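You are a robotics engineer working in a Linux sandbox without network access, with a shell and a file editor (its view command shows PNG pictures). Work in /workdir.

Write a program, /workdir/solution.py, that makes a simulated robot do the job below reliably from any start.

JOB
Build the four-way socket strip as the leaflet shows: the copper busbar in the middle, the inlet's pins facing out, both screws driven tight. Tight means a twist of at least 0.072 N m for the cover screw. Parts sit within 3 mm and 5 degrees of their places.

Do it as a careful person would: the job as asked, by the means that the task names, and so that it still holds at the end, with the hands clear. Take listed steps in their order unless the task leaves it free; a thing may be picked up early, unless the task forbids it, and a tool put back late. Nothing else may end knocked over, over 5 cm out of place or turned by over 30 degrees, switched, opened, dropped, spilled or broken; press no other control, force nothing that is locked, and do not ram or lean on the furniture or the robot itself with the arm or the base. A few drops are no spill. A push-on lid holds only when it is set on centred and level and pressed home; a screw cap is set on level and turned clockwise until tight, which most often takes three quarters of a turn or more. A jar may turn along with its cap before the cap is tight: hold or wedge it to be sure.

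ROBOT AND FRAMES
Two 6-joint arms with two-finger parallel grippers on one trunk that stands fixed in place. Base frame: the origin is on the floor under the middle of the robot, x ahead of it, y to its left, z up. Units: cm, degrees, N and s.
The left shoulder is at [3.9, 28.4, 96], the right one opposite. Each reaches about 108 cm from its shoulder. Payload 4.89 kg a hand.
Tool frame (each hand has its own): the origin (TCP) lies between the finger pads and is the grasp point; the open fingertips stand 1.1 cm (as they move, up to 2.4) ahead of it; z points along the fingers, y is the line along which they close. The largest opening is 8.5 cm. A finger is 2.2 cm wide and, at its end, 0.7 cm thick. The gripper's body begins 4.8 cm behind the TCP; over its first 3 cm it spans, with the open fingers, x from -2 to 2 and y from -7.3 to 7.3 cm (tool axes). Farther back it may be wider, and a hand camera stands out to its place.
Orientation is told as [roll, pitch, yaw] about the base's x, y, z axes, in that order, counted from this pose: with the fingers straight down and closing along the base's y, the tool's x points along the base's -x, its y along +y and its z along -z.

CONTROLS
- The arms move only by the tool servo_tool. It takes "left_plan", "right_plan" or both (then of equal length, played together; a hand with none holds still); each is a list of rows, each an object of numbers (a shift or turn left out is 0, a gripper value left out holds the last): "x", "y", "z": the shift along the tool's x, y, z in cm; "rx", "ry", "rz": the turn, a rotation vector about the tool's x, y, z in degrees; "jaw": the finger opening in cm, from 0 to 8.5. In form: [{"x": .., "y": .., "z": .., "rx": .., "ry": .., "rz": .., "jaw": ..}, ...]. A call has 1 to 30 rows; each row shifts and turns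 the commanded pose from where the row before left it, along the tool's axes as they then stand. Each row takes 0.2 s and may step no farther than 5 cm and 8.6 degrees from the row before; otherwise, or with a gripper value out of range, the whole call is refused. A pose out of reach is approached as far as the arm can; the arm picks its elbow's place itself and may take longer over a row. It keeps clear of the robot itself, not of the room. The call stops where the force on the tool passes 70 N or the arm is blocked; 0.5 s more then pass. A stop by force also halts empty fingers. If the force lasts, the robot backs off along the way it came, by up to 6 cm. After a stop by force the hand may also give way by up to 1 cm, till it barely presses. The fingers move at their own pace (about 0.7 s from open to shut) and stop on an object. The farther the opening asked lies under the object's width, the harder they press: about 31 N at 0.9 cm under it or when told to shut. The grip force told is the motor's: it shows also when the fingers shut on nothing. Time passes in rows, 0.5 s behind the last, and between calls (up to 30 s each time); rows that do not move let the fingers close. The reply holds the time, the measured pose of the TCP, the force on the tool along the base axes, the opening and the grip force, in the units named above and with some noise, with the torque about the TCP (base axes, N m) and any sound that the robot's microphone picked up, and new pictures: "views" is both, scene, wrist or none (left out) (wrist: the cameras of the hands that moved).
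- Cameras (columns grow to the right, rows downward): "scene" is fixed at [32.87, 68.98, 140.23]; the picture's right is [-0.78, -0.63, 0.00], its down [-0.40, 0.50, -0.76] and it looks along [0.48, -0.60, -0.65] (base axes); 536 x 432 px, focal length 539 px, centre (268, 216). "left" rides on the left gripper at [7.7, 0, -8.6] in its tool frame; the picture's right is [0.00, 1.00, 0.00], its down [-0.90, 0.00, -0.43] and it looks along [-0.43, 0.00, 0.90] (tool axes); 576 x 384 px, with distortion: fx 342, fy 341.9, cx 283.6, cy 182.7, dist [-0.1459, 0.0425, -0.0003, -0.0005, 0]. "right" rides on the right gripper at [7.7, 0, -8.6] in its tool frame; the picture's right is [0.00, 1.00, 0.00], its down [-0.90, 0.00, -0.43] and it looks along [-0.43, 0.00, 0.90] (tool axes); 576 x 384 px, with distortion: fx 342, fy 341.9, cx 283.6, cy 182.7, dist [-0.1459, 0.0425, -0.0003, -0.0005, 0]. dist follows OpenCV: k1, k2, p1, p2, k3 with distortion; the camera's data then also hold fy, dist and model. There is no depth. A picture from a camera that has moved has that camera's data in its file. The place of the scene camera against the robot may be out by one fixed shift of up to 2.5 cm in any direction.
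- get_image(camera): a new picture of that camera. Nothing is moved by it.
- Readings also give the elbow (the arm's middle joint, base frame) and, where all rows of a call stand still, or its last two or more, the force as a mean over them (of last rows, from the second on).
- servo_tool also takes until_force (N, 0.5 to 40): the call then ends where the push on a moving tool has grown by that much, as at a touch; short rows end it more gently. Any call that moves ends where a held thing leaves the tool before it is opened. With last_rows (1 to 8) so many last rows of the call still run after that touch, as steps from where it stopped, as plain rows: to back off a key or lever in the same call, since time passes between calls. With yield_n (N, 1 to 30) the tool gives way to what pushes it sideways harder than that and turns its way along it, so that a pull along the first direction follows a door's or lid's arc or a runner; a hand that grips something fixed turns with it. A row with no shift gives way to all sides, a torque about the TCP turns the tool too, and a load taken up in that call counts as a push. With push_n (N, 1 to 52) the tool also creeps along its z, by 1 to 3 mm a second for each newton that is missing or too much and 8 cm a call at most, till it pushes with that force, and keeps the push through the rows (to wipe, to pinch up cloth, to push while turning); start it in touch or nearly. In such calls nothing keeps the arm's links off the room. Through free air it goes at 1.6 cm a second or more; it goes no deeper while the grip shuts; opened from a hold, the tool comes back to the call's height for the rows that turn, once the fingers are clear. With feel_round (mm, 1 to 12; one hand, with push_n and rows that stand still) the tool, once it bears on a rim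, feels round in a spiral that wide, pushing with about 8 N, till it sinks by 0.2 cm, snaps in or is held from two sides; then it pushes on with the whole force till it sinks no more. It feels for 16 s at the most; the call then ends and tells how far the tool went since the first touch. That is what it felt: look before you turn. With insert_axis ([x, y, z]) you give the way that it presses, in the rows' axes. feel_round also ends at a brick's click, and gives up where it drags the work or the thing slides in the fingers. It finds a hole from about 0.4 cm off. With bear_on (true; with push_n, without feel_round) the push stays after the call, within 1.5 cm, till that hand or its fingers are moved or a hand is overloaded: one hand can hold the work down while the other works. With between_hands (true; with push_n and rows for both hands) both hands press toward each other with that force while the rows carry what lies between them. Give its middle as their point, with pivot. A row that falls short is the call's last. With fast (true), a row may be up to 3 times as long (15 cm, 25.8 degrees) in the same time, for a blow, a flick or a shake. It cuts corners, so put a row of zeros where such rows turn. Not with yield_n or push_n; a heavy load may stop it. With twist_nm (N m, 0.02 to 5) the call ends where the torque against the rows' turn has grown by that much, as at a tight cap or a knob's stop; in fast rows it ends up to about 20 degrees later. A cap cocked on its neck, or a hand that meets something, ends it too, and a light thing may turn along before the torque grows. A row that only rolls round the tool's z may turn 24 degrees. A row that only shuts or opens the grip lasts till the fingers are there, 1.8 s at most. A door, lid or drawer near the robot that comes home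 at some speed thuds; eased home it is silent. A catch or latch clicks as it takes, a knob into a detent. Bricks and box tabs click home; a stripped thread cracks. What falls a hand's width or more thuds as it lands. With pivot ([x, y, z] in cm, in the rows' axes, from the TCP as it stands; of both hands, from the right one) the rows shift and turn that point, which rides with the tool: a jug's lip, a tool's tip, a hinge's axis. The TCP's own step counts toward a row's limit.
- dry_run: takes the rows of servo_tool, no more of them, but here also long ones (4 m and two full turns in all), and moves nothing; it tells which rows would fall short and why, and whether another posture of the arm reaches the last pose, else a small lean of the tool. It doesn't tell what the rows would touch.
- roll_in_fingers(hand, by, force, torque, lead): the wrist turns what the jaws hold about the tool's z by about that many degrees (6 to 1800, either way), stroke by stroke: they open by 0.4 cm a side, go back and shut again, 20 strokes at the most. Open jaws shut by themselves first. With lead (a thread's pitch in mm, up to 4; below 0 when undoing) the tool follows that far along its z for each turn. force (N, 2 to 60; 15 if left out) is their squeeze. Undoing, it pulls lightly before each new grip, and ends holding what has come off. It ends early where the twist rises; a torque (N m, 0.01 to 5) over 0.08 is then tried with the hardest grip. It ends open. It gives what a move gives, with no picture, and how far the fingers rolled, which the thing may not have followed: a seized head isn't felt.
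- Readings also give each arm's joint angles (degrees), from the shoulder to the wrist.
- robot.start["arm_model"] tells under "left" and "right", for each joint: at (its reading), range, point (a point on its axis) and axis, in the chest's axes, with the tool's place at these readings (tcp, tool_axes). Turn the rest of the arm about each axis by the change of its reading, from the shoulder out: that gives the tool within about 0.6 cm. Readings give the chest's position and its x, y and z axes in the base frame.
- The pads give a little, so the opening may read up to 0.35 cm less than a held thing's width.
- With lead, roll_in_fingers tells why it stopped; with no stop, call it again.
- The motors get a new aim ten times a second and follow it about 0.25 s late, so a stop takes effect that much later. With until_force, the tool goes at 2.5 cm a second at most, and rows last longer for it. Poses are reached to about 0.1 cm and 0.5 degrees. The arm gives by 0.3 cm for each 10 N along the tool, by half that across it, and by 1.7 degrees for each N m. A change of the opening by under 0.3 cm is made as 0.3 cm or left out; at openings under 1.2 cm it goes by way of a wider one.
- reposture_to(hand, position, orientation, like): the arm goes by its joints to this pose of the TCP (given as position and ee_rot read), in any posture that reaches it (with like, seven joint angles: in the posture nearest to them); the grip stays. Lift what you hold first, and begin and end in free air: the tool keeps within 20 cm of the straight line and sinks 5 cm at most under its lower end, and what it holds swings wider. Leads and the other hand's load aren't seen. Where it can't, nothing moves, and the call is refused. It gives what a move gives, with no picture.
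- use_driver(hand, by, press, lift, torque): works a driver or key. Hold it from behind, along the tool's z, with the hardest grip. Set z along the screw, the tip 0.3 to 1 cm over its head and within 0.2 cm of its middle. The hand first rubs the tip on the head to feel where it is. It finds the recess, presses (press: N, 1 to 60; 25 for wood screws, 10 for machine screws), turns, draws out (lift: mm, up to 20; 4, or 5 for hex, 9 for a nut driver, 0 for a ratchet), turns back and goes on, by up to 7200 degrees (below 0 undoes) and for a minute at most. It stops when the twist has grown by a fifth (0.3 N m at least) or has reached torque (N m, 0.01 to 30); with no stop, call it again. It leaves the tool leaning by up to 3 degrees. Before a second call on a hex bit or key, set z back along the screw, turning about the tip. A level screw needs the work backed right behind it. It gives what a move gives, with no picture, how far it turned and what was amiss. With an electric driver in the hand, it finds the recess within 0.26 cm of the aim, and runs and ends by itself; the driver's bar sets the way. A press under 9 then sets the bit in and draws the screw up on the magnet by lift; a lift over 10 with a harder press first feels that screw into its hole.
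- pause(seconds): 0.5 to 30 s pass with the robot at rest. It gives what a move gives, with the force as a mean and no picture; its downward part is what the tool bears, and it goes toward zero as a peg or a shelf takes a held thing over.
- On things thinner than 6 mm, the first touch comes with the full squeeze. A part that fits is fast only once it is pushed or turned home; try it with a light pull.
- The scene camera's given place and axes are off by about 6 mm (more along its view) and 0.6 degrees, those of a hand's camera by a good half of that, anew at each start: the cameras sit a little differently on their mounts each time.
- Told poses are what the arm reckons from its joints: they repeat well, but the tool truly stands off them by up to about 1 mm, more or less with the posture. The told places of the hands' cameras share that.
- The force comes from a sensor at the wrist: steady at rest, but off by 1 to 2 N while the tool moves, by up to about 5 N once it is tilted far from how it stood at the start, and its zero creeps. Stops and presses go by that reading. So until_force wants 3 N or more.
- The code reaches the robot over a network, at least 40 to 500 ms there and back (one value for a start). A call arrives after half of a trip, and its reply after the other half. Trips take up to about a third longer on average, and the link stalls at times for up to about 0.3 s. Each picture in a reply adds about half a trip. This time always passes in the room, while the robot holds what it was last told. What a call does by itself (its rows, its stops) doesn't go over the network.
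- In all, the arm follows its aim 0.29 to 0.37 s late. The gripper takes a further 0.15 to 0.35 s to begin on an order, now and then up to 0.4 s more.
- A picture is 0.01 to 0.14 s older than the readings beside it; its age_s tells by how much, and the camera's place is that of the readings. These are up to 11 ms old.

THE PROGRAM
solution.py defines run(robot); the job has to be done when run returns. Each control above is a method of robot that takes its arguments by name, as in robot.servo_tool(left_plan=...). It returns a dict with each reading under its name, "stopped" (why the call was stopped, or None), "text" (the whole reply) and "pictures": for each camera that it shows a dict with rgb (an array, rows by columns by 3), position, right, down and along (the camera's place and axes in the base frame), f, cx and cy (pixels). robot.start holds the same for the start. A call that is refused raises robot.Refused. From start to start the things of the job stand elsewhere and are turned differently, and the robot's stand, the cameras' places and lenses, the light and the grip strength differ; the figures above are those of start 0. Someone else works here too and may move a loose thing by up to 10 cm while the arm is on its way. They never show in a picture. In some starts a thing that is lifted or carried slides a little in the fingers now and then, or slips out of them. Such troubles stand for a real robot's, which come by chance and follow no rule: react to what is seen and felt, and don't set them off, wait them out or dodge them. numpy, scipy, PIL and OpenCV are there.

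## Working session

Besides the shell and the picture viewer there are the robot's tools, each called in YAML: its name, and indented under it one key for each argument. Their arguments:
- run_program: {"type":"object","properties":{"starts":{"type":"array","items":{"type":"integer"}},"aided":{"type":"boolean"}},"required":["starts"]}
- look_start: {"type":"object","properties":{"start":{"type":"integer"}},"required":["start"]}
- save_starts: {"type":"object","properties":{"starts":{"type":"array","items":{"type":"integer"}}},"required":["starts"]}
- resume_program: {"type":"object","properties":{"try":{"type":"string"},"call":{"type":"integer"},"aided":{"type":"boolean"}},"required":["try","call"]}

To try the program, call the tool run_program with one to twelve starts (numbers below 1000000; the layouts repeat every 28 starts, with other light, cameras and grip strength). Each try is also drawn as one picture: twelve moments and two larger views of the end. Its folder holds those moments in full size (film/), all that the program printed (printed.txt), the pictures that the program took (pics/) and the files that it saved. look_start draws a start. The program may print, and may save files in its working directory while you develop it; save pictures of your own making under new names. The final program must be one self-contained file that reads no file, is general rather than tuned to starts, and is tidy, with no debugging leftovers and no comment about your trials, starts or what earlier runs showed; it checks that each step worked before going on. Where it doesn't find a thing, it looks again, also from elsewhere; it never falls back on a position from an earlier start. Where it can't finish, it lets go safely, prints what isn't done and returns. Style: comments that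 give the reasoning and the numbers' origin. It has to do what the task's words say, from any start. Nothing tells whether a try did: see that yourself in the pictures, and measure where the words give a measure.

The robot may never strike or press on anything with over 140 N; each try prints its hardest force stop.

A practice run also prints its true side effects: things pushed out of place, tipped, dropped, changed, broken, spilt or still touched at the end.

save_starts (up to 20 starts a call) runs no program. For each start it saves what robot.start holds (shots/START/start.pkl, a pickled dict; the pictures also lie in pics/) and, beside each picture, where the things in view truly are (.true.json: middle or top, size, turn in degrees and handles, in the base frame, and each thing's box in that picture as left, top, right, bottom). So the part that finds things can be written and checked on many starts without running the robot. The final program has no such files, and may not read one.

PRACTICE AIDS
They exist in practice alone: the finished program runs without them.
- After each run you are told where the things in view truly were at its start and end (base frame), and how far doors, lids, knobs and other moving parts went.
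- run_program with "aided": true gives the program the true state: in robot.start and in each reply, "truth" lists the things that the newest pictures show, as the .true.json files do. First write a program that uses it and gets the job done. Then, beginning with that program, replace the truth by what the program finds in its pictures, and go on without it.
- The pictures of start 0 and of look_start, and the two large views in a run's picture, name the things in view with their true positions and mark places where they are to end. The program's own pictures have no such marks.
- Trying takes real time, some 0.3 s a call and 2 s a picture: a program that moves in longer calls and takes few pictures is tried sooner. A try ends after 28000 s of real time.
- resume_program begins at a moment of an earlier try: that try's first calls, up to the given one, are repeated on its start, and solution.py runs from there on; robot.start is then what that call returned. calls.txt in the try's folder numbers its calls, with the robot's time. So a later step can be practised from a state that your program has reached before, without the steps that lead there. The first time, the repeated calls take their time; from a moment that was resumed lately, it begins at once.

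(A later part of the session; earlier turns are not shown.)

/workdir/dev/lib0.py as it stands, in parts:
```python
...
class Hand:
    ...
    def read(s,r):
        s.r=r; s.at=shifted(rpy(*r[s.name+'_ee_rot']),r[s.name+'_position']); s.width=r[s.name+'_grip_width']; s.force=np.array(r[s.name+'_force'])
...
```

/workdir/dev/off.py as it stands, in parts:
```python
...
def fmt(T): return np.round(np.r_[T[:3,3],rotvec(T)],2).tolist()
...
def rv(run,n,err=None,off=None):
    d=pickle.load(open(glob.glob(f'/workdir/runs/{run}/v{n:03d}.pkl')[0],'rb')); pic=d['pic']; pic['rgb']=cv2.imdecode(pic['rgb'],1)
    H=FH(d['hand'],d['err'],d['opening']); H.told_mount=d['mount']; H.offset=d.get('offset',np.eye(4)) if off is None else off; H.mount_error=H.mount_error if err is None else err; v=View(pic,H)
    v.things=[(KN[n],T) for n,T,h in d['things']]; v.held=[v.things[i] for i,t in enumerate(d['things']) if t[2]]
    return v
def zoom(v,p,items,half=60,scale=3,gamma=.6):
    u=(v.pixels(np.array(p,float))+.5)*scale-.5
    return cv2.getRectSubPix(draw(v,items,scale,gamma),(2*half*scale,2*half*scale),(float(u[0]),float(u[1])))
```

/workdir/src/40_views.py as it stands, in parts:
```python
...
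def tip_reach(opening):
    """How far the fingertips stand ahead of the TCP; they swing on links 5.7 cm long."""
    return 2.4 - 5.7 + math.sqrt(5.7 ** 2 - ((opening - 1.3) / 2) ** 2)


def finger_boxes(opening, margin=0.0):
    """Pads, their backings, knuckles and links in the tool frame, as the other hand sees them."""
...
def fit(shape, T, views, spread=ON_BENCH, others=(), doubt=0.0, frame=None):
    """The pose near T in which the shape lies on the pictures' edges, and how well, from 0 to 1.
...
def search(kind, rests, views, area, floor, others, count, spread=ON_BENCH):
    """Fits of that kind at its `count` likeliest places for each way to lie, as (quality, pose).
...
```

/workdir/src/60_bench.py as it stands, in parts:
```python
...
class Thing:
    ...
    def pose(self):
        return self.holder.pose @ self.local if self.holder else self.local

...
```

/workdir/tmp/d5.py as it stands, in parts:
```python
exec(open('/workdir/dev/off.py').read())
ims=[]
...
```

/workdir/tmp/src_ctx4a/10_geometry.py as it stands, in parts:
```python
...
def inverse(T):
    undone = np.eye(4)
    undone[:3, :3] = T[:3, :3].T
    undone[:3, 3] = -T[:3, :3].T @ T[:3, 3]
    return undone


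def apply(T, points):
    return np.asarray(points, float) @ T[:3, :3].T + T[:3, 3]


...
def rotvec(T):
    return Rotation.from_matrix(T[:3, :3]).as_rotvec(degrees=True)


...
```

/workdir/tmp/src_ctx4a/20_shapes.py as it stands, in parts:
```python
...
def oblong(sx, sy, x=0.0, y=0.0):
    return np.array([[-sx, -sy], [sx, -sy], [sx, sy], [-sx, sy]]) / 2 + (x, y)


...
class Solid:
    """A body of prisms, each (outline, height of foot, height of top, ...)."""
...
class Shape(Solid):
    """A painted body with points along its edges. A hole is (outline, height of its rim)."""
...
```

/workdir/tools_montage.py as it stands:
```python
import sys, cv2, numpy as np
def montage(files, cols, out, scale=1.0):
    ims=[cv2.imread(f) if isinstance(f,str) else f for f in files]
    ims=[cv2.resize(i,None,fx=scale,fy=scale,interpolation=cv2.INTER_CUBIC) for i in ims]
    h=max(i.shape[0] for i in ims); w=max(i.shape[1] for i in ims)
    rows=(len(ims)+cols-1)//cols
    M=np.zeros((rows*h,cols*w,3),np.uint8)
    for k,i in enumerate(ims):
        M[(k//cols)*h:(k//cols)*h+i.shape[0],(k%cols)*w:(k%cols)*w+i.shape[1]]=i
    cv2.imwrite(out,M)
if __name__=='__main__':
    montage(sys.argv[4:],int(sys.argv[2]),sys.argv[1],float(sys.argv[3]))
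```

```bash
cd /workdir && for s in 0 6 9; do echo "#### $s"; cut -c1-170 runs/020_start$s/log.txt | grep "calibrated\|touch gap\|felt\|SETBACK\|inspect\|=== \|passed its\|missing" | sed 's/=== step/STEP/' | awk '{ $3=""; print }' | cut -c1-120 | head -75; done
```

```text
#### 0
82s c30  calibrated right 0.92 [-0.20 0.21 -0.59 | 0.2 -0.2 -0.3] [76.95 6.50 74.00 | 0.0 0.0 -95.2] [-0.09 -0.06 0.04 |
114s c43  calibrated left 0.91 [0.33 0.08 0.18 | -0.1 0.1 0.0] [76.83 6.56 74.00 | 0.0 0.0 -95.2] [0.10 0.01 0.01 | 0.0 
114s c43  missing []
114s c43  STEP 1
183s c61  touch gap -0.04 [0.00 0.02 0.04 | -0.2 0.1 -0.1] [0.1, 0.2, 1.1]
201s c69  inspect brass busbar 0.79 [0.03 0.05 -0.08 | 0.8 -0.2 0.1] True 0.79 0.79
201s c69  STEP 2
239s c84  touch gap 0.00 [0.01 -0.05 -0.00 | 0.2 -0.0 0.1] [-0.4, 0.4, 2.1]
258s c92  inspect brass busbar 0.81 [0.04 -0.01 -0.08 | 0.0 -0.1 -0.1] True 0.81 0.81
258s c92  STEP 3
297s c108  touch gap -0.01 [0.04 0.06 0.01 | 0.2 -0.0 -0.1] [0.1, 0.8, 2.0]
317s c116  inspect copper busbar 0.69 [0.03 -0.03 -0.08 | -1.8 -0.1 0.1] True 0.69 0.69
317s c116  STEP 4
353s c131  touch gap 0.61 [-0.00 -0.01 -0.61 | -0.0 0.1 0.1] [0.4, -0.2, 0.8]
358s c133  felt -0.08 [0.09 0.10 0.08 | -0.1 0.5 0.2] [0.2, 0.0, 1.6]
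376s c141  inspect insert 0.66 [-0.05 0.04 -0.10 | 0.4 0.9 -0.7] True 0.66 0.66
376s c141  STEP 5
414s c155  touch gap 0.70 [0.01 -0.02 -0.70 | -0.2 0.2 -0.1] [-0.8, -0.1, 1.6]
420s c157  felt -0.03 [0.11 0.16 0.03 | 0.2 0.2 -0.2] [0.0, 1.0, 1.9]
438s c165  inspect insert 0.62 [0.04 -0.01 -0.07 | 0.3 -0.3 -0.0] True 0.62 0.62
438s c165  STEP 6
480s c183  touch gap 0.71 [0.02 -0.03 -0.71 | -0.0 0.2 0.3] [-0.4, 0.3, 2.3]
487s c185  felt -0.05 [0.40 0.09 0.06 | -0.0 -0.9 0.4] [-0.3, 0.5, 0.8]
506s c193  inspect insert 0.61 [-0.04 0.02 -0.09 | 0.2 -0.1 0.3] True 0.61 0.61
506s c193  STEP 7
548s c210  touch gap 0.02 [-0.00 0.02 -0.02 | -0.1 0.1 0.3] [-0.2, 0.4, 1.4]
568s c218  inspect insert 0.60 [0.03 -0.04 -0.08 | -0.7 0.4 -0.1] True 0.60 0.60
568s c218  STEP 8
610s c235  touch gap 0.24 [0.03 0.01 -0.24 | 0.2 0.2 -0.0] [0.2, -0.7, 1.3]
625s c237  felt -0.02 [-0.34 -0.20 0.02 | -0.0 -0.9 -0.8] [-0.5, 0.0, 1.0]
654s c246  inspect shutter 0.82 [0.06 -0.06 -0.07 | 0.2 0.1 0.5] True 0.82 0.81
654s c246  STEP 9
733s c277  touch gap -0.06 [-0.05 -0.04 0.06 | 0.2 -0.1 -0.0] [-0.2, -0.7, 1.4]
753s c285  inspect shutter 0.84 [-0.03 -0.08 -0.09 | -0.9 -0.1 -0.4] True 0.84 0.84
753s c285  STEP 10
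791s c303  touch gap 0.14 [-0.01 -0.04 -0.14 | -0.0 -0.2 0.0] [0.1, -0.2, 0.1]
810s c311  inspect shutter 0.92 [0.01 0.06 -0.08 | -0.3 -0.7 0.0] True 0.92 0.92
810s c311  STEP 11
852s c329  touch gap 0.16 [-0.05 -0.00 -0.16 | 0.1 0.1 -0.3] [-0.1, -0.2, 1.3]
870s c337  inspect shutter 0.90 [-0.15 0.05 0.04 | 0.1 6.1 -2.2] False 0.90 0.90
870s c337  SETBACK the shutter does not sit as it should
1003s c375  SETBACK the shutter is not in the jaws as it should be
1260s c447  SETBACK the shutter is not in the jaws as it should be
1595s c560  SETBACK the shutter is nowhere to be seen
1722s c598  SETBACK the shutter is not in the jaws as it should be
#### 6
74s c30  calibrated right 0.91 [0.09 -0.12 0.04 | 0.1 -0.0 0.2] [81.49 -1.41 74.00 | -0.0 -0.0 -91.5] [-0.10 0.08 0.07 |
103s c43  calibrated left 0.93 [-0.07 0.02 -0.47 | 0.1 0.4 0.4] [81.41 -1.58 74.00 | -0.0 -0.0 -91.5] [0.03 -0.08 0.03 |
103s c43  missing []
103s c43  STEP 1
158s c56  touch gap -0.00 [0.02 -0.02 0.00 | -0.0 -0.0 -0.2] [0.2, 0.2, 0.3]
174s c64  inspect brass busbar 0.82 [-0.03 0.01 -0.06 | -0.4 0.0 0.1] True 0.82 0.81
174s c64  STEP 2
215s c83  touch gap -0.00 [-0.01 -0.04 0.00 | -0.2 -0.2 0.1] [-0.9, 0.7, 1.1]
241s c92  inspect brass busbar 0.80 [0.01 -0.05 -0.08 | -2.5 0.0 0.1] True 0.80 0.80
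241s c92  STEP 3
283s c111  touch gap 0.61 [0.09 -0.01 -0.61 | -0.0 -0.4 0.0] [0.1, -0.4, 0.8]
290s c113  felt -0.06 [0.12 -0.10 0.06 | -0.0 0.2 0.1] [-0.4, 1.0, 1.9]
315s c122  inspect copper busbar 0.84 [0.04 -0.02 -0.10 | -1.3 -0.0 0.1] True 0.83 0.84
315s c122  STEP 4
358s c141  touch gap 0.01 [0.01 0.01 -0.01 | -0.0 0.2 0.0] [-0.1, -0.2, 1.1]
374s c149  inspect insert 0.77 [0.00 0.03 -0.08 | -0.2 1.0 0.0] True 0.77 0.77
374s c149  STEP 5
416s c168  touch gap -0.01 [-0.01 -0.03 0.01 | -0.1 0.3 -0.3] [-0.3, 0.9, 1.2]
433s c176  inspect insert 0.69 [-0.01 0.02 -0.07 | -0.2 0.6 0.3] True 0.69 0.69
433s c176  STEP 6
461s c192  touch gap 0.68 [-0.00 0.01 -0.68 | 0.0 0.2 -0.1] [0.0, 0.4, 1.0]
468s c194  felt -0.01 [0.27 -0.04 0.01 | 0.0 0.1 -0.1] [-0.4, 0.0, 1.0]
493s c203  inspect insert 0.66 [0.02 0.01 -0.11 | -0.2 0.1 0.1] True 0.66 0.66
493s c203  STEP 7
534s c222  touch gap 0.58 [-0.05 -0.04 -0.57 | 0.0 -0.1 -0.3] [-1.4, 0.0, 0.7]
539s c224  felt -0.02 [0.06 -0.02 0.01 | 0.4 0.2 0.7] [-0.2, 0.5, 0.7]
564s c233  inspect insert 0.70 [-0.08 -0.03 -0.09 | 0.1 0.6 -0.8] True 0.70 0.70
564s c233  STEP 8
601s c251  touch gap 0.27 [-0.00 -0.03 -0.27 | 0.2 -0.0 -0.3] [-0.4, 0.7, 1.2]
613s c253  felt -0.04 [0.13 0.02 0.04 | -0.2 0.1 -1.2] [0.0, 0.6, 0.8]
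631s c261  inspect shutter 0.89 [0.03 0.06 -0.02 | -0.9 -0.4 1.1] True 0.89 0.89
631s c261  STEP 9
664s c279  touch gap -0.00 [-0.05 -0.00 0.00 | 0.2 0.1 0.1] [0.2, 0.5, 1.1]
684s c287  inspect shutter 0.87 [-0.02 -0.06 -0.08 | -0.1 1.3 -0.2] True 0.87 0.87
684s c287  STEP 10
720s c305  touch gap -0.12 [0.07 -0.03 0.13 | -0.2 -0.0 0.0] [-0.5, 0.9, 1.1]
737s c313  inspect shutter 0.91 [-0.44 -0.00 0.08 | -0.2 6.1 0.2] False 0.48 0.91
737s c313  SETBACK the shutter does not sit as it should
846s c360  touch gap 0.23 [0.07 0.09 -0.23 | 0.1 -0.0 -0.1] [-0.1, 1.4, 0.7]
857s c362  felt 0.20 [0.70 -0.21 -0.17 | 0.3 -0.7 -0.3] [-0.2, 1.2, 0.1]
871s c372  touch gap 0.50 [0.03 -0.04 -0.49 | -0.0 0.3 0.2] [-0.2, 1.1, 1.3]
882s c374  felt 0.46 [0.80 0.35 -0.42 | 0.3 -0.2 -0.2] [2.8, 2.4, 12.3]
901s c386  touch gap 0.47 [0.07 0.05 -0.47 | -0.0 -0.3 0.4] [0.3, 0.9, 0.5]
920s c388  felt 0.50 [-0.12 0.20 -0.51 | 0.2 -0.1 0.1] [0.1, 0.4, 1.0]
921s c389  SETBACK the shutter does not go into its seat
988s c418  touch gap 0.26 [-0.02 -0.01 -0.26 | 0.0 -0.1 -0.1] [0.2, 0.8, 0.4]
1007s c420  felt 0.27 [-0.13 0.09 -0.27 | -0.2 -0.2 -1.2] [-0.1, 0.3, -0.4]
1024s c431  touch gap 0.26 [-0.05 -0.02 -0.26 | 0.1 0.1 -0.2] [0.0, 0.5, 0.9]
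1043s c433  felt 0.24 [0.32 0.19 -0.24 | 0.1 -0.1 0.0] [0.3, 0.4, 1.2]
1062s c445  touch gap 0.24 [-0.08 0.00 -0.24 | 0.1 -0.2 0.0] [0.2, 0.7, 0.1]
1081s c447  felt 0.24 [0.04 -0.12 -0.24 | 0.0 -0.3 0.0] [-0.1, 0.5, 1.1]
1083s c448  SETBACK the shutter does not go into its seat
1149s c477  touch gap 0.28 [0.04 -0.01 -0.28 | -0.2 -0.2 0.1] [0.3, 0.4, 1.1]
1162s c479  felt -0.00 [0.04 -0.23 0.00 | -0.2 -1.1 0.3] [0.5, 0.5, 0.7]
1178s c487  inspect shutter 0.92 [0.10 -0.07 -0.07 | -0.3 -0.7 0.1] True 0.92 0.92
1178s c487  STEP 11
1218s c506  touch gap 0.07 [0.07 0.05 -0.07 | -0.1 0.0 0.1] [0.5, 0.4, 0.4]
1234s c514  inspect shutter 0.90 [-0.35 0.03 0.10 | 0.4 6.4 -1.6] False 0.90 0.90
1234s c514  SETBACK the shutter does not sit as it should
1346s c563  touch gap 0.25 [-0.02 -0.04 -0.25 | -0.1 -0.2 0.1] [0.6, 0.3, 1.1]
1359s c565  felt -0.11 [0.56 0.33 0.08 | 1.0 0.3 -0.7] [1.3, 0.8, 0.8]
1375s c573  inspect shutter 0.93 [-0.11 0.06 -0.07 | 0.2 0.6 0.6] True 0.93 0.92
1375s c573  STEP 12
1413s c592  touch gap 0.70 [-0.13 0.01 -0.68 | 0.3 0.0 0.1] [1.1, 0.7, 0.7]
1419s c594  felt -0.00 [0.06 0.25 -0.01 | -0.0 -0.5 -0.0] [0.7, 1.3, 1.0]
1445s c603  inspect surge block 0.60 [-0.03 -0.05 -0.09 | -0.8 0.1 -0.6] True 0.59 0.60
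1445s c603  STEP 13
1479s c618  touch gap 0.03 [0.02 0.11 -0.03 | -0.0 0.1 0.2] [1.3, 0.8, 0.7]
1505s c627  inspect cutout 0.17 [-0.26 1.43 -0.35 | 8.7 3.1 -8.3] False 0.09 0.17
1505s c627  SETBACK the cutout does not sit as it should
1607s c670  touch gap -0.03 [-0.01 -0.02 0.03 | -0.1 0.0 0.3] [-0.5, -0.1, 1.4]
1627s c678  inspect cutout 0.74 [-0.04 -0.02 -0.12 | -0.1 0.2 0.0] True 0.74 0.74
1627s c678  STEP 14
1698s c695  >> stopped in row 4 (right hand): the force on the tool passed its limit at 138 N (the readings are from aft
1698s c695  SETBACK stopped in row 4 (right hand): the force on the tool passed its limit at 138 N (the readings are fro
#### 9
70s c30  calibrated right 0.91 [0.02 -0.38 -1.08 | -0.1 -0.3 -0.2] [74.65 -8.04 74.00 | -0.0 -0.0 -92.1] [-0.06 0.06 0.0
97s c43  calibrated left 0.91 [-0.39 0.05 1.05 | -0.3 0.2 0.0] [74.64 -8.19 74.00 | 0.0 0.0 -92.1] [0.04 -0.05 0.10 | 0.
97s c43  missing []
97s c43  STEP 1
156s c60  touch gap 0.04 [0.01 -0.02 -0.04 | -0.1 0.0 -0.2] [-0.4, -0.7, 0.6]
181s c69  inspect brass busbar 0.82 [0.03 -0.04 -0.07 | -2.2 -0.1 0.1] True 0.82 0.82
181s c69  STEP 2
218s c87  touch gap 0.01 [0.03 -0.03 -0.01 | 0.1 0.3 0.0] [-0.6, 0.8, -0.1]
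243s c96  inspect brass busbar 0.84 [-0.04 -0.08 -0.07 | -3.2 0.0 0.0] True 0.84 0.84
243s c96  STEP 3
282s c114  touch gap 0.01 [-0.01 0.01 -0.01 | 0.2 -0.1 -0.2] [-0.1, -0.5, 0.6]
306s c123  inspect copper busbar 0.82 [0.03 -0.05 0.00 | -2.4 -0.0 0.1] True 0.82 0.82
306s c123  STEP 4
326s c131  SETBACK the insert is not in the jaws as it should be
383s c157  touch gap 0.65 [0.02 0.04 -0.65 | 0.0 0.2 -0.2] [-0.6, 0.3, 0.6]
387s c159  felt -0.02 [0.07 0.05 0.02 | 0.0 0.7 -0.1] [-0.4, -0.2, -0.4]
411s c168  inspect insert 0.68 [0.02 0.02 -0.08 | -0.3 -0.5 0.1] True 0.68 0.68
411s c168  STEP 5
447s c185  touch gap 0.69 [-0.03 0.05 -0.69 | -0.1 -0.0 0.2] [-0.2, 0.7, 0.1]
453s c187  felt -0.03 [0.17 0.00 0.03 | -0.2 0.3 -0.0] [0.2, -0.7, 0.4]
477s c196  inspect insert 0.67 [0.04 -0.04 -0.06 | 0.0 0.3 -0.0] True 0.67 0.67
477s c196  STEP 6
511s c214  touch gap 0.68 [0.01 -0.04 -0.68 | 0.1 0.1 0.0] [0.0, -0.1, 0.4]
517s c216  felt -0.02 [0.03 0.26 0.02 | 0.1 0.1 0.0] [-0.4, -1.2, 0.9]
533s c224  inspect insert 0.66 [0.00 0.04 -0.05 | 0.2 0.2 -0.1] True 0.66 0.66
533s c224  STEP 7
562s c238  touch gap 0.66 [0.03 0.01 -0.66 | -0.0 0.2 -0.0] [0.0, -0.5, 1.0]
567s c240  felt -0.02 [-0.18 -0.11 0.02 | -0.0 -0.2 -0.0] [0.0, -1.1, 0.2]
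583s c248  inspect insert 0.73 [0.02 -0.02 -0.09 | -0.1 -0.4 0.3] True 0.73 0.73
583s c248  STEP 8
615s c266  touch gap 0.25 [-0.07 -0.01 -0.25 | -0.0 -0.1 -0.1] [-0.4, -0.6, 0.9]
627s c268  felt -0.03 [0.16 0.09 0.01 | -0.9 -0.4 -1.1] [-0.3, 0.6, 1.2]
645s c276  inspect shutter 0.87 [-0.04 -0.05 -0.04 | -0.3 -0.9 0.7] True 0.87 0.87
645s c276  STEP 9
671s c290  touch gap -0.04 [0.01 0.04 0.04 | -0.2 0.2 0.1] [-0.1, -1.3, 0.9]
686s c298  inspect shutter 0.90 [-0.09 0.09 -0.06 | 0.9 0.6 -0.0] True 0.90 0.90
686s c298  STEP 10
717s c316  touch gap -0.06 [0.00 0.02 0.06 | -0.0 0.1 0.1] [0.0, -0.5, 0.6]
733s c324  inspect shutter 0.90 [-0.04 -0.02 -0.05 | -0.7 -0.6 0.0] True 0.90 0.90
733s c324  STEP 11
767s c342  touch gap 0.27 [0.04 0.02 -0.27 | 0.0 -0.2 0.2] [-0.1, -0.4, 1.3]
779s c344  felt -0.07 [0.18 0.07 0.07 | 0.0 0.8 -0.1] [0.4, -0.2, 0.2]
795s c352  inspect shutter 0.88 [-0.08 0.07 -0.06 | 0.1 0.3 -0.2] True 0.88 0.88
795s c352  STEP 12
830s c369  touch gap -0.03 [0.01 0.04 0.03 | 0.0 -0.1 -0.2] [0.4, -0.5, 0.3]
855s c378  inspect surge block 0.56 [0.06 0.03 -0.09 | 0.2 -0.8 0.7] True 0.56 0.56
855s c378  STEP 13
888s c393  touch gap -0.05 [0.01 -0.04 0.05 | 0.1 0.2 0.2] [0.1, -0.8, 0.0]
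907s c401  inspect cutout 0.66 [0.05 -0.10 -0.11 | -1.6 -0.4 -0.5] True 0.66 0.66
907s c401  STEP 14
950s c416  touch gap 0.57 [0.04 0.01 -0.57 | 0.1 -0.2 0.1] [0.2, -0.5, 0.2]
957s c418  felt 0.09 [-0.05 0.02 -0.09 | -0.2 -0.2 0.1] [-0.3, -0.6, 0.8]
976s c426  inspect pilot lens 0.54 [0.01 -0.02 -0.12 | 0.3 0.5 -0.4] True 0.54 0.51
976s c426  STEP 15
1007s c443  touch gap 0.71 [-0.03 -0.06 -0.71 | 0.0 -0.2 0.2] [-0.6, -0.3, 0.4]
1012s c445  felt -0.00 [0.07 0.18 0.00 | 0.1 0.2 0.3] [0.7, 0.2, 0.4]
1036s c454  inspect inlet 0.71 [0.03 0.01 -0.08 | -0.3 -0.4 0.2] True 0.71 0.71
1036s c454  STEP 16
1071s c472  touch gap -0.02 [0.05 -0.01 0.02 | 0.3 0.0 -0.0] [0.0, 0.0, 0.5]
1087s c480  inspect rocker 0.49 [-0.05 0.05 0.02 | 1.3 1.6 0.5] True 0.49 0.48
1087s c480  STEP 17
1126s c498  touch gap 0.54 [-0.02 0.04 -0.54 | 0.2 0.4 -0.1] [0.7, 0.0, 1.0]
1139s c500  felt 0.08 [-0.02 -0.42 -0.08 | -0.0 -1.2 -0.0] [0.0, -0.1, 1.3]
1154s c508  inspect cover 0.97 [0.00 0.00 0.08 | -0.4 0.6 0.0] True 0.11 0.97
1154s c508  STEP 18
1270s c557  touch gap 0.25 [-0.12 -0.07 -0.22 | -0.1 -0.1 0.1] [0.7, 0.5, 4.2]
1288s c566  inspect screw 0.47 [-0.14 -0.07 0.65 | -14.1 5.2 -5.0] False 0.36 0.47
1288s c566  SETBACK the screw does not sit as it should
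1376s c606  SETBACK no hand can take the screw where it lies
1423s c623  SETBACK no hand can take the screw where it lies
1585s c695  SETBACK the screw is not in the jaws as it should be
1673s c726  SETBACK the screw could not be taken
```

```bash
cd /workdir && awk '/=== step 13/{f=1} f' runs/020_start6/log.txt | cut -c1-190 | grep -v "settled" | head -120
```

```text
1445s c603 p153 === step 13
1445s c603 p153 plan cutout right tool[-0.0, -0.0, 3.3] open 3.4 goal[80.3, 10.5, 77.7] yt[-179.0, -0.0]
1457s c606 p154 confirm cutout 0.76 [-0.01 -0.10 0.00 | 0.0 0.0 -0.5] 0.76 0.76
1464s c610 p154 gripped cutout 1.40 1.40 [-0.05 -0.04 -0.02 | 0.3 -0.1 -0.0]
1469s c613 p155 held cutout 0.21 [0.05 -0.02 0.00 | -0.0 0.0 0.0] 0.46 [-0.44 -0.02 0.55 | -0.0 -7.9 -0.0]
1469s c613 p155 confirm base 0.69 [-0.13 0.12 0.00 | -0.0 0.0 0.0] 0.69 0.64
1472s c616 p156 held cutout 0.27 [-0.01 -0.00 -0.00 | 0.0 0.0 -0.0] 0.29 [-0.07 -0.01 -0.22 | -0.0 -8.0 -0.0]
1472s c616 p156 confirm base 0.65 [-0.02 0.02 0.00 | -0.0 -0.0 -0.0] 0.65 0.53
1479s c618 p156 touch gap 0.03 [0.02 0.11 -0.03 | -0.0 0.1 0.2] [1.3, 0.8, 0.7]
1505s c627 p159 confirm base 0.81 [0.13 -0.14 -0.00 | -0.0 -0.0 -0.1] 0.81 0.81
1505s c627 p159 inspect cutout 0.17 [-0.26 1.43 -0.35 | 8.7 3.1 -8.3] False 0.09 0.17
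1505s c627 p159 SETBACK the cutout does not sit as it should
1520s c634 p162 looked for cutout 0.42 ('0.47', '[79.39 10.39 75.74 | -83.6 -81.2 59.8]') []
1520s c634 p162 plan cutout None
1520s c634 p162 move cutout left tool[-0.02, -1.86, 2.1] open 3.4 goal[73.1, 5.4, 76.1] yt[-120.0, 61.0]
1532s c636 p163 confirm cutout 0.59 [-0.03 -0.01 0.04 | 0.0 0.8 0.2] 0.59 0.60
1540s c640 p163 gripped cutout 1.40 1.40 [-0.00 -0.01 -0.04 | -0.2 -0.2 0.2]
1554s c644 p163 set down 0.19
1571s c652 p166 looked for cutout 0.30 ('0.74', '[73.82 6.35 74.00 | 0.0 -0.0 -30.3]') []
1571s c652 p166 plan cutout left tool[0.0, 0.0, 3.3] open 3.4 goal[80.3, 10.5, 77.7] yt[1.0, 0.0]
1577s c654 p167 confirm cutout 0.75 [0.03 -0.06 0.00 | 0.0 -0.0 0.4] 0.75 0.75
1584s c658 p167 gripped cutout 1.40 1.40 [0.04 0.01 0.01 | 0.0 0.2 0.1]
1590s c661 p168 held cutout 0.58 [-0.10 -0.01 0.00 | -0.0 -0.0 -0.0] 0.59 [-0.42 -0.00 0.74 | 0.0 -6.6 -0.0]
1590s c661 p168 confirm base 0.78 [0.01 0.01 -0.00 | 0.0 -0.0 0.1] 0.78 0.78
1593s c664 p169 held cutout 0.53 [-0.01 -0.01 0.00 | 0.0 0.0 -0.0] 0.56 [-0.32 0.00 0.70 | 0.0 -4.8 -0.0]
1593s c664 p169 confirm base 0.78 [-0.02 -0.02 -0.00 | 0.0 -0.0 0.0] 0.78 0.78
1607s c670 p169 touch gap -0.03 [-0.01 -0.02 0.03 | -0.1 0.0 0.3] [-0.5, -0.1, 1.4]
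1627s c678 p172 confirm base 0.83 [0.02 0.01 0.00 | 0.0 -0.0 -0.1] 0.83 0.83
1627s c678 p172 inspect cutout 0.74 [-0.04 -0.02 -0.12 | -0.1 0.2 0.0] True 0.74 0.74
1627s c678 p172 === step 14
1627s c678 p172 plan pilot lens right tool[-0.0, -0.0, 3.0] open 3.2 goal[80.0, 4.5, 77.4] yt[-179.0, -0.0]
1658s c681 p173 confirm pilot lens 0.46 [0.01 -0.06 -0.00 | 0.0 0.0 -18.1] 0.46 0.38
1658s c681 p173 plan pilot lens right tool[-0.0, -0.0, 3.0] open 3.2 goal[80.0, 4.5, 77.4] yt[-179.0, -0.0]
1677s c683 p174 confirm pilot lens 0.55 [0.00 0.00 -0.00 | 0.0 0.0 -2.9] 0.55 0.52
1685s c687 p174 gripped pilot lens 1.17 1.20 [-0.02 0.07 0.00 | 0.3 0.2 0.0]
1690s c690 p175 held pilot lens 0.11 [-0.15 -0.02 0.00 | 0.0 -0.0 -0.0] 0.09 [-0.73 -0.00 0.82 | -0.0 3.4 -0.0]
1690s c690 p175 confirm base 0.62 [-0.12 0.12 0.00 | -0.0 0.0 0.0] 0.62 0.62
1694s c693 p176 held pilot lens 0.06 [-0.12 -0.02 0.00 | 0.0 -0.0 -0.0] 0.06 [-0.72 -0.01 0.74 | -0.0 6.8 0.0]
1694s c693 p176 confirm base 0.64 [-0.02 0.02 0.00 | -0.0 -0.0 0.0] 0.64 0.59
1698s c695 p176    >> stopped in row 4 (right hand): the force on the tool passed its limit at 138 N (the readings are from after the stop); the commanded pose is now the measured one
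1698s c695 p176 SETBACK stopped in row 4 (right hand): the force on the tool passed its limit at 138 N (the readings are from after the stop); the commanded pose is now the measured one
1710s c700 p176 set down -0.32
1727s c708 p179 looked for pilot lens 0.42 ('0.60', '[75.15 4.19 74.00 | -0.0 0.0 64.9]') []
1727s c708 p179 plan pilot lens right tool[-0.0, -0.0, 3.0] open 3.2 goal[80.1, 4.6, 77.4] yt[1.0, 0.0]
1761s c710 p180 confirm pilot lens 0.63 [-0.03 0.02 -0.00 | 0.0 -0.0 26.4] 0.61 0.63
1761s c710 p180 plan pilot lens right tool[0.0, -0.0, 3.0] open 3.2 goal[80.1, 4.6, 77.4] yt[-179.0, -0.0]
1798s c712 p181 confirm pilot lens 0.36 [0.00 -0.10 -0.00 | 0.0 -0.0 -6.6] 0.36 0.36
1806s c716 p181 gripped pilot lens 1.20 1.20 [-0.00 -0.07 0.03 | -0.0 -0.2 0.3]
1810s c719 p182 held pilot lens 0.04 [-0.05 -0.01 0.00 | -0.0 -0.0 -0.0] 0.09 [-0.78 -0.00 0.80 | -0.0 2.2 0.0]
1810s c719 p182 confirm base 0.66 [-0.04 -0.02 0.00 | -0.0 -0.0 0.0] 0.66 0.58
1813s c722 p183 held pilot lens 0.04 [-0.05 -0.01 0.00 | 0.0 -0.0 -0.0] 0.07 [-0.72 -0.01 0.44 | -0.0 -6.3 -0.0]
1813s c722 p183 confirm base 0.64 [-0.05 0.06 0.00 | -0.0 0.0 -0.1] 0.64 0.61
1824s c727 p183 touch gap 0.69 [-0.02 -0.01 -0.69 | -0.1 0.2 0.2] [1.0, 0.6, 0.7]
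1827s c728 p183    >> the right tool went since the first touch: [0.05, -0.09, -0.67]
1827s c728 p183    >> stopped in row 3 (right hand): it sank and bears again, or is held from two sides; the commanded pose is now the measured one
1829s c729 p183 felt 0.03 [0.04 0.08 -0.03 | -0.0 0.0 -0.2] [0.4, 0.4, 1.2]
1845s c737 p186 confirm base 0.65 [-0.03 0.02 -0.00 | 0.0 -0.0 -0.2] 0.65 0.65
1845s c737 p186 inspect pilot lens 0.54 [0.05 0.03 -0.13 | -0.6 -0.3 11.7] True 0.54 0.54
1845s c737 p186 === step 15
1845s c737 p186 plan inlet right tool[0.23, 0.0, 3.21] open 4.8 goal[81.8, 13.3, 77.6] yt[-89.0, 10.0]
1850s c739 p187 confirm inlet 0.54 [0.01 -0.02 -0.00 | -0.0 -0.0 -0.1] 0.54 0.54
1858s c743 p187 gripped inlet 2.81 2.80 [0.04 -0.03 -0.02 | 0.0 0.3 0.5]
1865s c746 p188 held inlet 0.43 [0.04 0.01 0.00 | 0.0 -0.0 -0.0] 0.40 [0.77 -0.00 -1.06 | 0.0 -16.9 -0.0]
1865s c746 p188 confirm base 0.64 [-0.01 -0.00 0.00 | -0.0 -0.0 -0.0] 0.64 0.53
1869s c749 p189 held inlet 0.38 [-0.00 -0.00 0.00 | 0.0 -0.0 -0.0] 0.37 [0.71 -0.00 -1.04 | 0.0 -16.8 -0.0]
1869s c749 p189 confirm base 0.58 [-0.00 -0.03 0.00 | 0.0 0.0 -0.1] 0.58 0.57
1881s c755 p189 touch gap 0.60 [0.05 0.04 -0.60 | -0.1 -0.2 -0.2] [0.2, 1.3, 0.8]
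1884s c756 p189    >> the right tool went since the first touch: [-0.03, 0.01, -0.61]
1884s c756 p189    >> stopped in row 3 (right hand): it sank and bears again, or is held from two sides; the commanded pose is now the measured one
1886s c757 p189 felt -0.01 [-0.06 -0.01 -0.00 | 0.1 -0.4 -0.0] [0.5, 1.3, 1.4]
1911s c766 p192 confirm base 0.71 [0.14 -0.05 -0.00 | -0.0 -0.0 0.1] 0.71 0.71
1911s c766 p192 inspect inlet 0.79 [-0.01 0.03 -0.09 | 0.0 -0.9 -0.1] True 0.79 0.78
1911s c766 p192 === step 16
1911s c766 p192 plan rocker right tool[-0.0, -0.0, 3.24] open 5.0 goal[81.8, 7.6, 77.6] yt[91.0, -0.0]
1921s c769 p193 confirm rocker 0.54 [-0.01 0.02 0.00 | 0.0 -0.0 1.1] 0.54 0.50
1929s c773 p193 gripped rocker 2.99 3.00 [-0.01 -0.01 -0.07 | 0.0 0.1 0.3]
1935s c776 p194 held rocker 0.31 [-0.03 -0.02 -0.00 | -0.0 0.0 0.0] 0.34 [0.20 0.00 0.33 | 0.0 -12.1 0.0]
1935s c776 p194 confirm base 0.87 [-0.14 0.07 0.00 | -0.0 0.0 -0.0] 0.87 0.62
1938s c779 p195 held rocker 0.29 [-0.03 -0.02 -0.00 | -0.0 0.0 -0.0] 0.37 [0.62 0.01 -0.50 | 0.0 5.7 -0.0]
1938s c779 p195 confirm base 0.89 [-0.01 0.02 0.00 | -0.0 0.0 0.1] 0.89 0.89
1944s c781 p195 touch gap 0.71 [0.02 0.04 -0.71 | -0.2 0.2 -0.1] [1.0, 1.1, 1.0]
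1948s c782 p195    >> the right tool went since the first touch: [-0.12, -0.12, -0.7]
1948s c782 p195    >> stopped in row 3 (right hand): it sank and bears again, or is held from two sides; the commanded pose is now the measured one
1950s c783 p195 felt 0.02 [0.11 0.14 -0.02 | -0.2 -0.4 0.5] [1.0, 1.4, 1.6]
1975s c792 p198 confirm base 0.69 [0.22 -0.10 0.00 | -0.0 -0.0 -0.0] 0.69 0.69
1975s c792 p198 inspect rocker 0.55 [0.03 0.02 -0.20 | -0.6 -0.1 -0.2] True 0.55 0.55
1975s c792 p198 === step 17
1975s c792 p198 move base left tool[-0.0, -0.0, 2.27] open 7.4 goal[73.0, -6.0, 76.3] yt[-89.0, -0.0]
1984s c795 p199 confirm base 0.75 [-0.01 -0.02 0.00 | -0.0 -0.0 0.1] 0.75 0.56
1993s c799 p199 gripped base 5.41 5.40 [0.10 -0.01 -0.03 | -0.1 -0.0 -0.2]
2004s c803 p199 set down 0.03
2008s c805 p199 plan cover right tool[8.16, 0.0, 2.43] open 7.9 goal[73.1, -14.2, 77.1] yt[-89.0, 20.0]
2019s c808 p200 confirm cover 0.96 [-0.01 0.06 -0.00 | -0.0 0.0 -0.0] 0.96 0.96
2027s c812 p200 gripped cover 5.88 5.90 [0.09 0.02 0.07 | 0.0 0.4 -0.3]
2032s c815 p201 held cover 0.84 [-0.21 -0.01 0.00 | 0.0 0.0 -0.2] 0.91 [-0.22 -0.01 0.08 | 0.1 0.8 -0.2]
2032s c815 p201 confirm base 0.56 [0.00 0.80 -0.00 | -0.0 0.0 -0.2] 0.19 0.56
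2034s c817 p202 held cover 0.84 [-0.00 0.01 0.00 | 0.0 0.0 -0.1] 0.86 [-0.01 0.01 0.05 | 0.1 0.5 -0.1]
2034s c817 p202 confirm base 0.25 [-0.00 -0.05 0.00 | 0.0 0.0 -0.6] 0.25 0.23
2055s c824 p205 looked for base 0.42 True ['base']
2107s c848 p216 looked for base 0.30 ('0.39', '[73.09 -5.99 74.00 | -0.0 0.0 -89.2]') []
2119s c851 p217 held cover 0.84 [-0.00 0.01 0.01 | 0.0 0.0 -0.0] 0.86 [-0.00 0.01 0.05 | 0.0 0.5 0.0]
2119s c851 p217 confirm base 0.55 [0.00 0.70 -0.00 | -0.0 0.0 -0.4] 0.44 0.55
2134s c859 p217 touch gap 0.14 [0.04 -0.22 -0.14 | -0.9 -0.5 -0.4] [-0.4, 2.0, 2.0]
2151s c867 p220 inspect cover 0.91 [0.00 0.00 0.26 | -16.2 0.7 0.1] False 0.91 0.91
2151s c867 p220 SETBACK the cover does not sit as it should
2165s c874 p223 looked for cover 0.42 True ['cover']
2260s c914 p241 looked for cover 0.30 True ['cover']
2296s c932 p249 SETBACK the cover is nowhere to be seen
2316s c936 p251 looked for cover 0.42 True ['cover']
2378s c960 p262 looked for cover 0.30 True ['cover']
2437s c984 p273 looked for cover 0.30 True ['cover']
2474s c1002 p281 SETBACK the cover is nowhere to be seen
2495s c1008 p284 looked for cover 0.42 True ['cover']
2597s c1050 p303 looked for cover 0.30 ('0.30', '[73.98 -6.52 79.85 | 70.6 70.7 69.3]') []
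2597s c1050 p303 plan cover None
2597s c1050 p303 SETBACK no hand can take the cover where it lies
2622s c1057 p306 looked for cover 0.42 True ['cover']
2716s c1097 p324 looked for cover 0.30 True ['cover']
2752s c1115 p332 SETBACK the cover is nowhere to be seen
```

```bash
cd /workdir && export OMP_NUM_THREADS=1 OPENBLAS_NUM_THREADS=1 && cat > dev/held.py <<'E'
exec(open('/workdir/dev/off.py').read())
# usage: held.py run:n ...
ims=[]
for a in sys.argv[1:]:
    r,n=a.split(':'); v=rv(r,int(n))
    k,T=v.held[0] if v.held else (None,v.tool)
    p=apply(T,k.middle) if k and k.radius<4 else apply(v.tool,[0,0,3])
    im=zoom(v,p,v.held,half=80,scale=2,gamma=.55); cv2.putText(im,a[4:],(3,14),0,.45,(255,255,255),1); ims.append(im)
while len(ims)%4: ims.append(ims[0]*0)
cv2.imwrite('/workdir/tmp/a.png',np.vstack([np.hstack(ims[i:i+4]) for i in range(0,len(ims),4)]))
E
python3 dev/held.py 020_start6:175 020_start6:176 020_start6:183 020_start6:155 020_start6:168 020_start6:194 020_start6:188 020_start3:73 020_start3:121 020_start3:134 020_start3:91 020_start3:95
```

```text
(no output)
```

View /workdir/tmp/a.png

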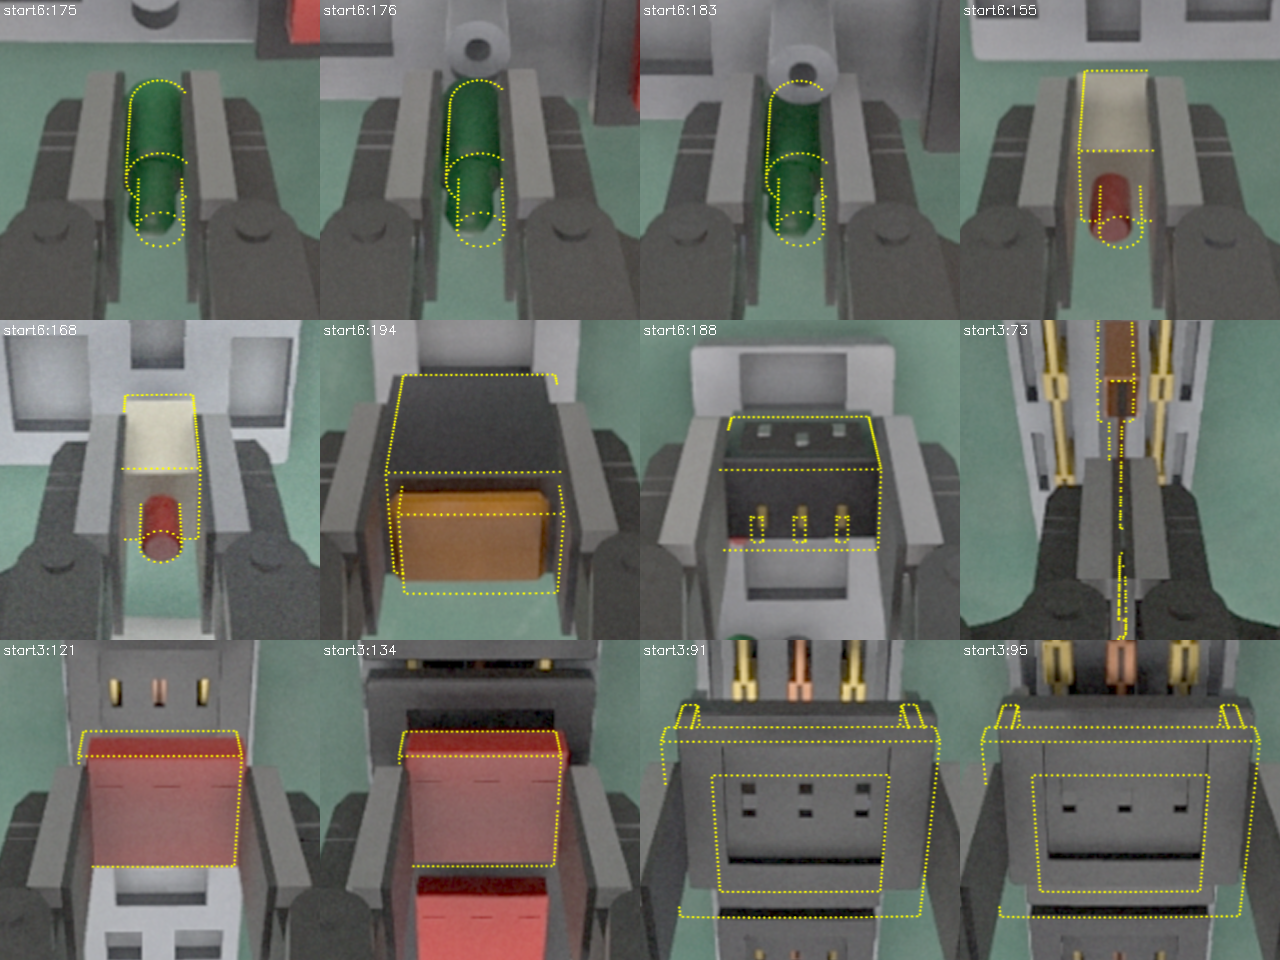

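```bash
cd /workdir && export OMP_NUM_THREADS=1 OPENBLAS_NUM_THREADS=1 && cat > tmp/d6.py <<'E'
exec(open('/workdir/dev/off.py').read())
import re
for s in sys.argv[1:]:
    run=f'020_start{s}'; print('##',s); prev=''
    for l in open(f'runs/{run}/log.txt'):
        if ' held ' in l and '>>' not in l and ' gripped ' in prev:
            n=int(re.search(r' p(\d+) ',l).group(1)); v=rv(run,n); k,T=v.held[0]
            oth=[o for o in v.things if o[1] is not T]
            fr=v.tool@pose((0,0,tip_reach(v.hand.opening)-.5))
            out=[]
            for sp in ((.2,.2,.01,.03,.05,.1),(.3,.3,.3,2,3,2)):
                T2,q=fit(k,T,[v],sp,oth,frame=fr); T2,q=fit(k,T2,[v],sp,oth,frame=fr); D=inverse(fr)@T2@inverse(T)@fr
                out.append(f'q{q:.2f} '+' '.join(f'{x:5.2f}' for x in D[:3,3])+' |'+' '.join(f'{x:4.1f}' for x in rotvec(D)))
            print(f'{n:3d} {v.hand.name[0]} {k.name[:7]:7s} w{v.hand.opening:.1f}',out[0][:18],'  ',out[1])
        if 'confirm' not in l: prev=l
E
python3 tmp/d6.py 6 9
```

```text
## 6
 22 l brass b w0.2 q0.59  0.00  0.03     q0.59 -0.00  0.02  0.03 |-0.4  0.0  0.2
 28 l brass b w0.2 q0.57 -0.01  0.03     q0.59 -0.03  0.03  0.15 |-0.0 -0.4  0.3
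 34 l copper  w0.2 q0.48  0.02  0.05     q0.61  0.03  0.05  0.05 |-1.5  0.1  0.3
 40 l insert  w4.7 q0.55  0.03  0.06     q0.60 -0.02  0.05  0.06 |-0.4 -0.4 -0.4
 46 l insert  w4.7 q0.54  0.01  0.09     q0.55 -0.02  0.09  0.03 |-0.2 -0.3 -0.2
 52 l insert  w4.7 q0.61  0.02  0.11     q0.65 -0.04  0.11  0.08 | 0.4 -0.9  0.0
 58 l insert  w4.7 q0.58 -0.01  0.08     q0.62 -0.08  0.09  0.09 |-0.3 -0.8 -0.2
 64 r shutter w3.0 q0.28 -0.03 -0.14     q0.36 -0.27 -0.18  0.34 |-0.2 -2.2 -0.0
 70 r shutter w2.6 q0.30  0.06  0.00     q0.44 -0.16  0.00  0.31 |-0.1 -2.5 -0.2
 76 r shutter w3.0 q0.65 -0.03 -0.02     q0.83 -0.13 -0.01  0.17 |-0.8  1.1 -0.5
 96 r shutter w3.0 q0.22  0.01  0.05     q0.30  0.32 -0.11 -0.48 |-0.5  1.9 -0.2
106 r shutter w3.0 q0.28 -0.13 -0.13     q0.48 -0.31 -0.16  0.25 | 0.2 -2.5  0.0
116 r shutter w3.0 q0.66  0.15 -0.02     q0.75  0.00  0.01  0.29 |-0.0 -3.5 -0.2
123 r shutter w3.0 q0.69 -0.08  0.01     q0.86 -0.14  0.02  0.10 |-0.1  1.5 -0.3
143 r shutter w3.0 q0.16  0.06  0.01     q0.23  0.44 -0.07 -0.66 |-1.1 -0.6 -0.6
149 r surge b w1.2 q0.20  0.06 -0.21     q0.33 -0.14 -0.20  0.29 | 0.4  0.3 -0.5
155 r cutout  w1.4 q0.53 -0.02 -0.17     q0.53 -0.23 -0.16  0.30 |-0.3  0.9 -0.4
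168 l cutout  w1.4 q0.64 -0.11 -0.01     q0.67 -0.41  0.01  0.48 | 0.2  1.6  0.3
175 r pilot l w1.2 q0.11  0.07 -0.11     q0.12  0.20 -0.07 -0.25 | 1.5  1.7  0.1
182 r pilot l w1.2 q0.09 -0.01 -0.13     q0.11  0.06 -0.10 -0.16 | 1.6  1.6  0.1
188 r inlet   w2.8 q0.45  0.23 -0.02     q0.52 -0.20  0.10  0.40 |-4.1 -6.5 -2.4
194 r rocker  w3.0 q0.16 -0.01 -0.04     q0.18 -0.03 -0.02  0.10 |-0.8  1.5 -1.0
201 r cover   w5.9 q0.83 -0.05  0.04     q0.85 -0.05  0.05  0.07 | 0.1  0.5 -0.4
## 9
 22 l brass b w0.2 q0.67  0.06  0.01     q0.71  0.03  0.02 -0.04 |-1.9 -1.6 -0.2
 28 l brass b w0.2 q0.59 -0.01  0.05     q0.48  0.04  0.02  0.05 | 3.9 -1.6  0.1
 34 l copper  w0.2 q0.69  0.14  0.06     q0.63  0.07  0.05  0.08 |-1.3 -1.0 -0.0
 44 l insert  w4.7 q0.51  0.03  0.03     q0.58 -0.03  0.04  0.08 | 0.1 -1.0 -0.1
 50 l insert  w4.7 q0.61  0.03  0.03     q0.63 -0.02  0.04  0.06 | 0.2 -0.7  0.1
 56 r insert  w4.7 q0.54  0.04 -0.17     q0.56 -0.01 -0.17  0.05 |-0.1  0.7  0.1
 62 r insert  w4.7 q0.30 -0.01  0.03     q0.50  0.13  0.02  0.01 | 0.2  5.3 -0.1
 68 r shutter w3.0 q0.33  0.11 -0.16     q0.38 -0.01 -0.14  0.15 |-0.4 -0.5 -1.2
 74 r shutter w3.0 q0.34  0.10 -0.13     q0.40 -0.16 -0.17  0.37 | 0.1 -2.8  0.1
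 80 r shutter w3.0 q0.66 -0.04 -0.03     q0.82 -0.10 -0.02  0.10 |-0.1  1.2 -0.0
 86 r shutter w3.0 q0.30  0.00 -0.13     q0.35 -0.21 -0.16  0.31 |-0.1 -2.1 -0.2
 92 r surge b w1.2 q0.21  0.06 -0.11     q0.22 -0.14 -0.13  0.27 | 0.7  0.1  0.1
 98 r cutout  w1.4 q0.48 -0.25 -0.01     q0.59 -0.53  0.00  0.41 |-0.4  0.8 -0.4
104 r pilot l w1.2 q0.17 -0.11  0.01     q0.18 -0.11 -0.02  0.03 | 1.0 -2.6 -0.1
110 r inlet   w2.8 q0.49  0.06 -0.11     q0.58 -0.14 -0.14  0.28 | 0.4  0.0  0.2
116 l rocker  w3.0 q0.18  0.09  0.05     q0.26 -0.30  0.02  0.46 | 0.1  4.9 -0.7
122 r cover   w5.9 q0.86 -0.02  0.00     q0.89 -0.03 -0.00  0.05 | 0.2 -0.3 -0.3
131 r screw   w0.9 q0.18 -0.05 -0.08     q0.21 -0.08 -0.11  0.22 |-0.9 -4.4  0.7
```

```bash
cd /workdir && export OMP_NUM_THREADS=1 OPENBLAS_NUM_THREADS=1 && cat > tmp/d7.py <<'E'
exec(open('/workdir/dev/off.py').read())
ims=[]
for r,n in [('020_start9',68),('020_start9',80),('020_start9',86),('020_start6',64),('020_start6',76),('020_start6',116)]:
    v=rv(r,n); k,T=v.held[0]
    F=Shape([(*b,'grey') for b in finger_boxes(v.hand.opening)[:4]]); v.fingers=Solid([(oblong(.1,.1),-20,-19)])
    im=zoom(v,apply(v.tool,[0,0,1]),[(k,T),(F,v.tool)],half=105,scale=2,gamma=.55); cv2.putText(im,f'{r} {n} {v.hand.opening}',(3,14),0,.45,(255,255,255),1); ims.append(im)
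    print(fmt(inverse(v.tool)@T))
cv2.imwrite('/workdir/tmp/a.png',np.vstack([np.hstack(ims[i:i+3]) for i in range(0,len(ims),3)]))
E
python3 tmp/d7.py
```

```text
[0.43, 0.16, 2.82, 0.01, -169.83, 0.06]
[-0.16, -0.02, 2.8, -0.02, -179.99, 0.19]
[0.06, 0.15, 2.82, 0.02, -179.87, 0.09]
[-0.01, 0.18, 2.75, 0.01, 179.98, 0.05]
[-0.2, -0.02, 2.75, 0.02, -179.96, -0.11]
[-0.23, -0.02, 2.78, -0.1, 179.98, 0.01]
```

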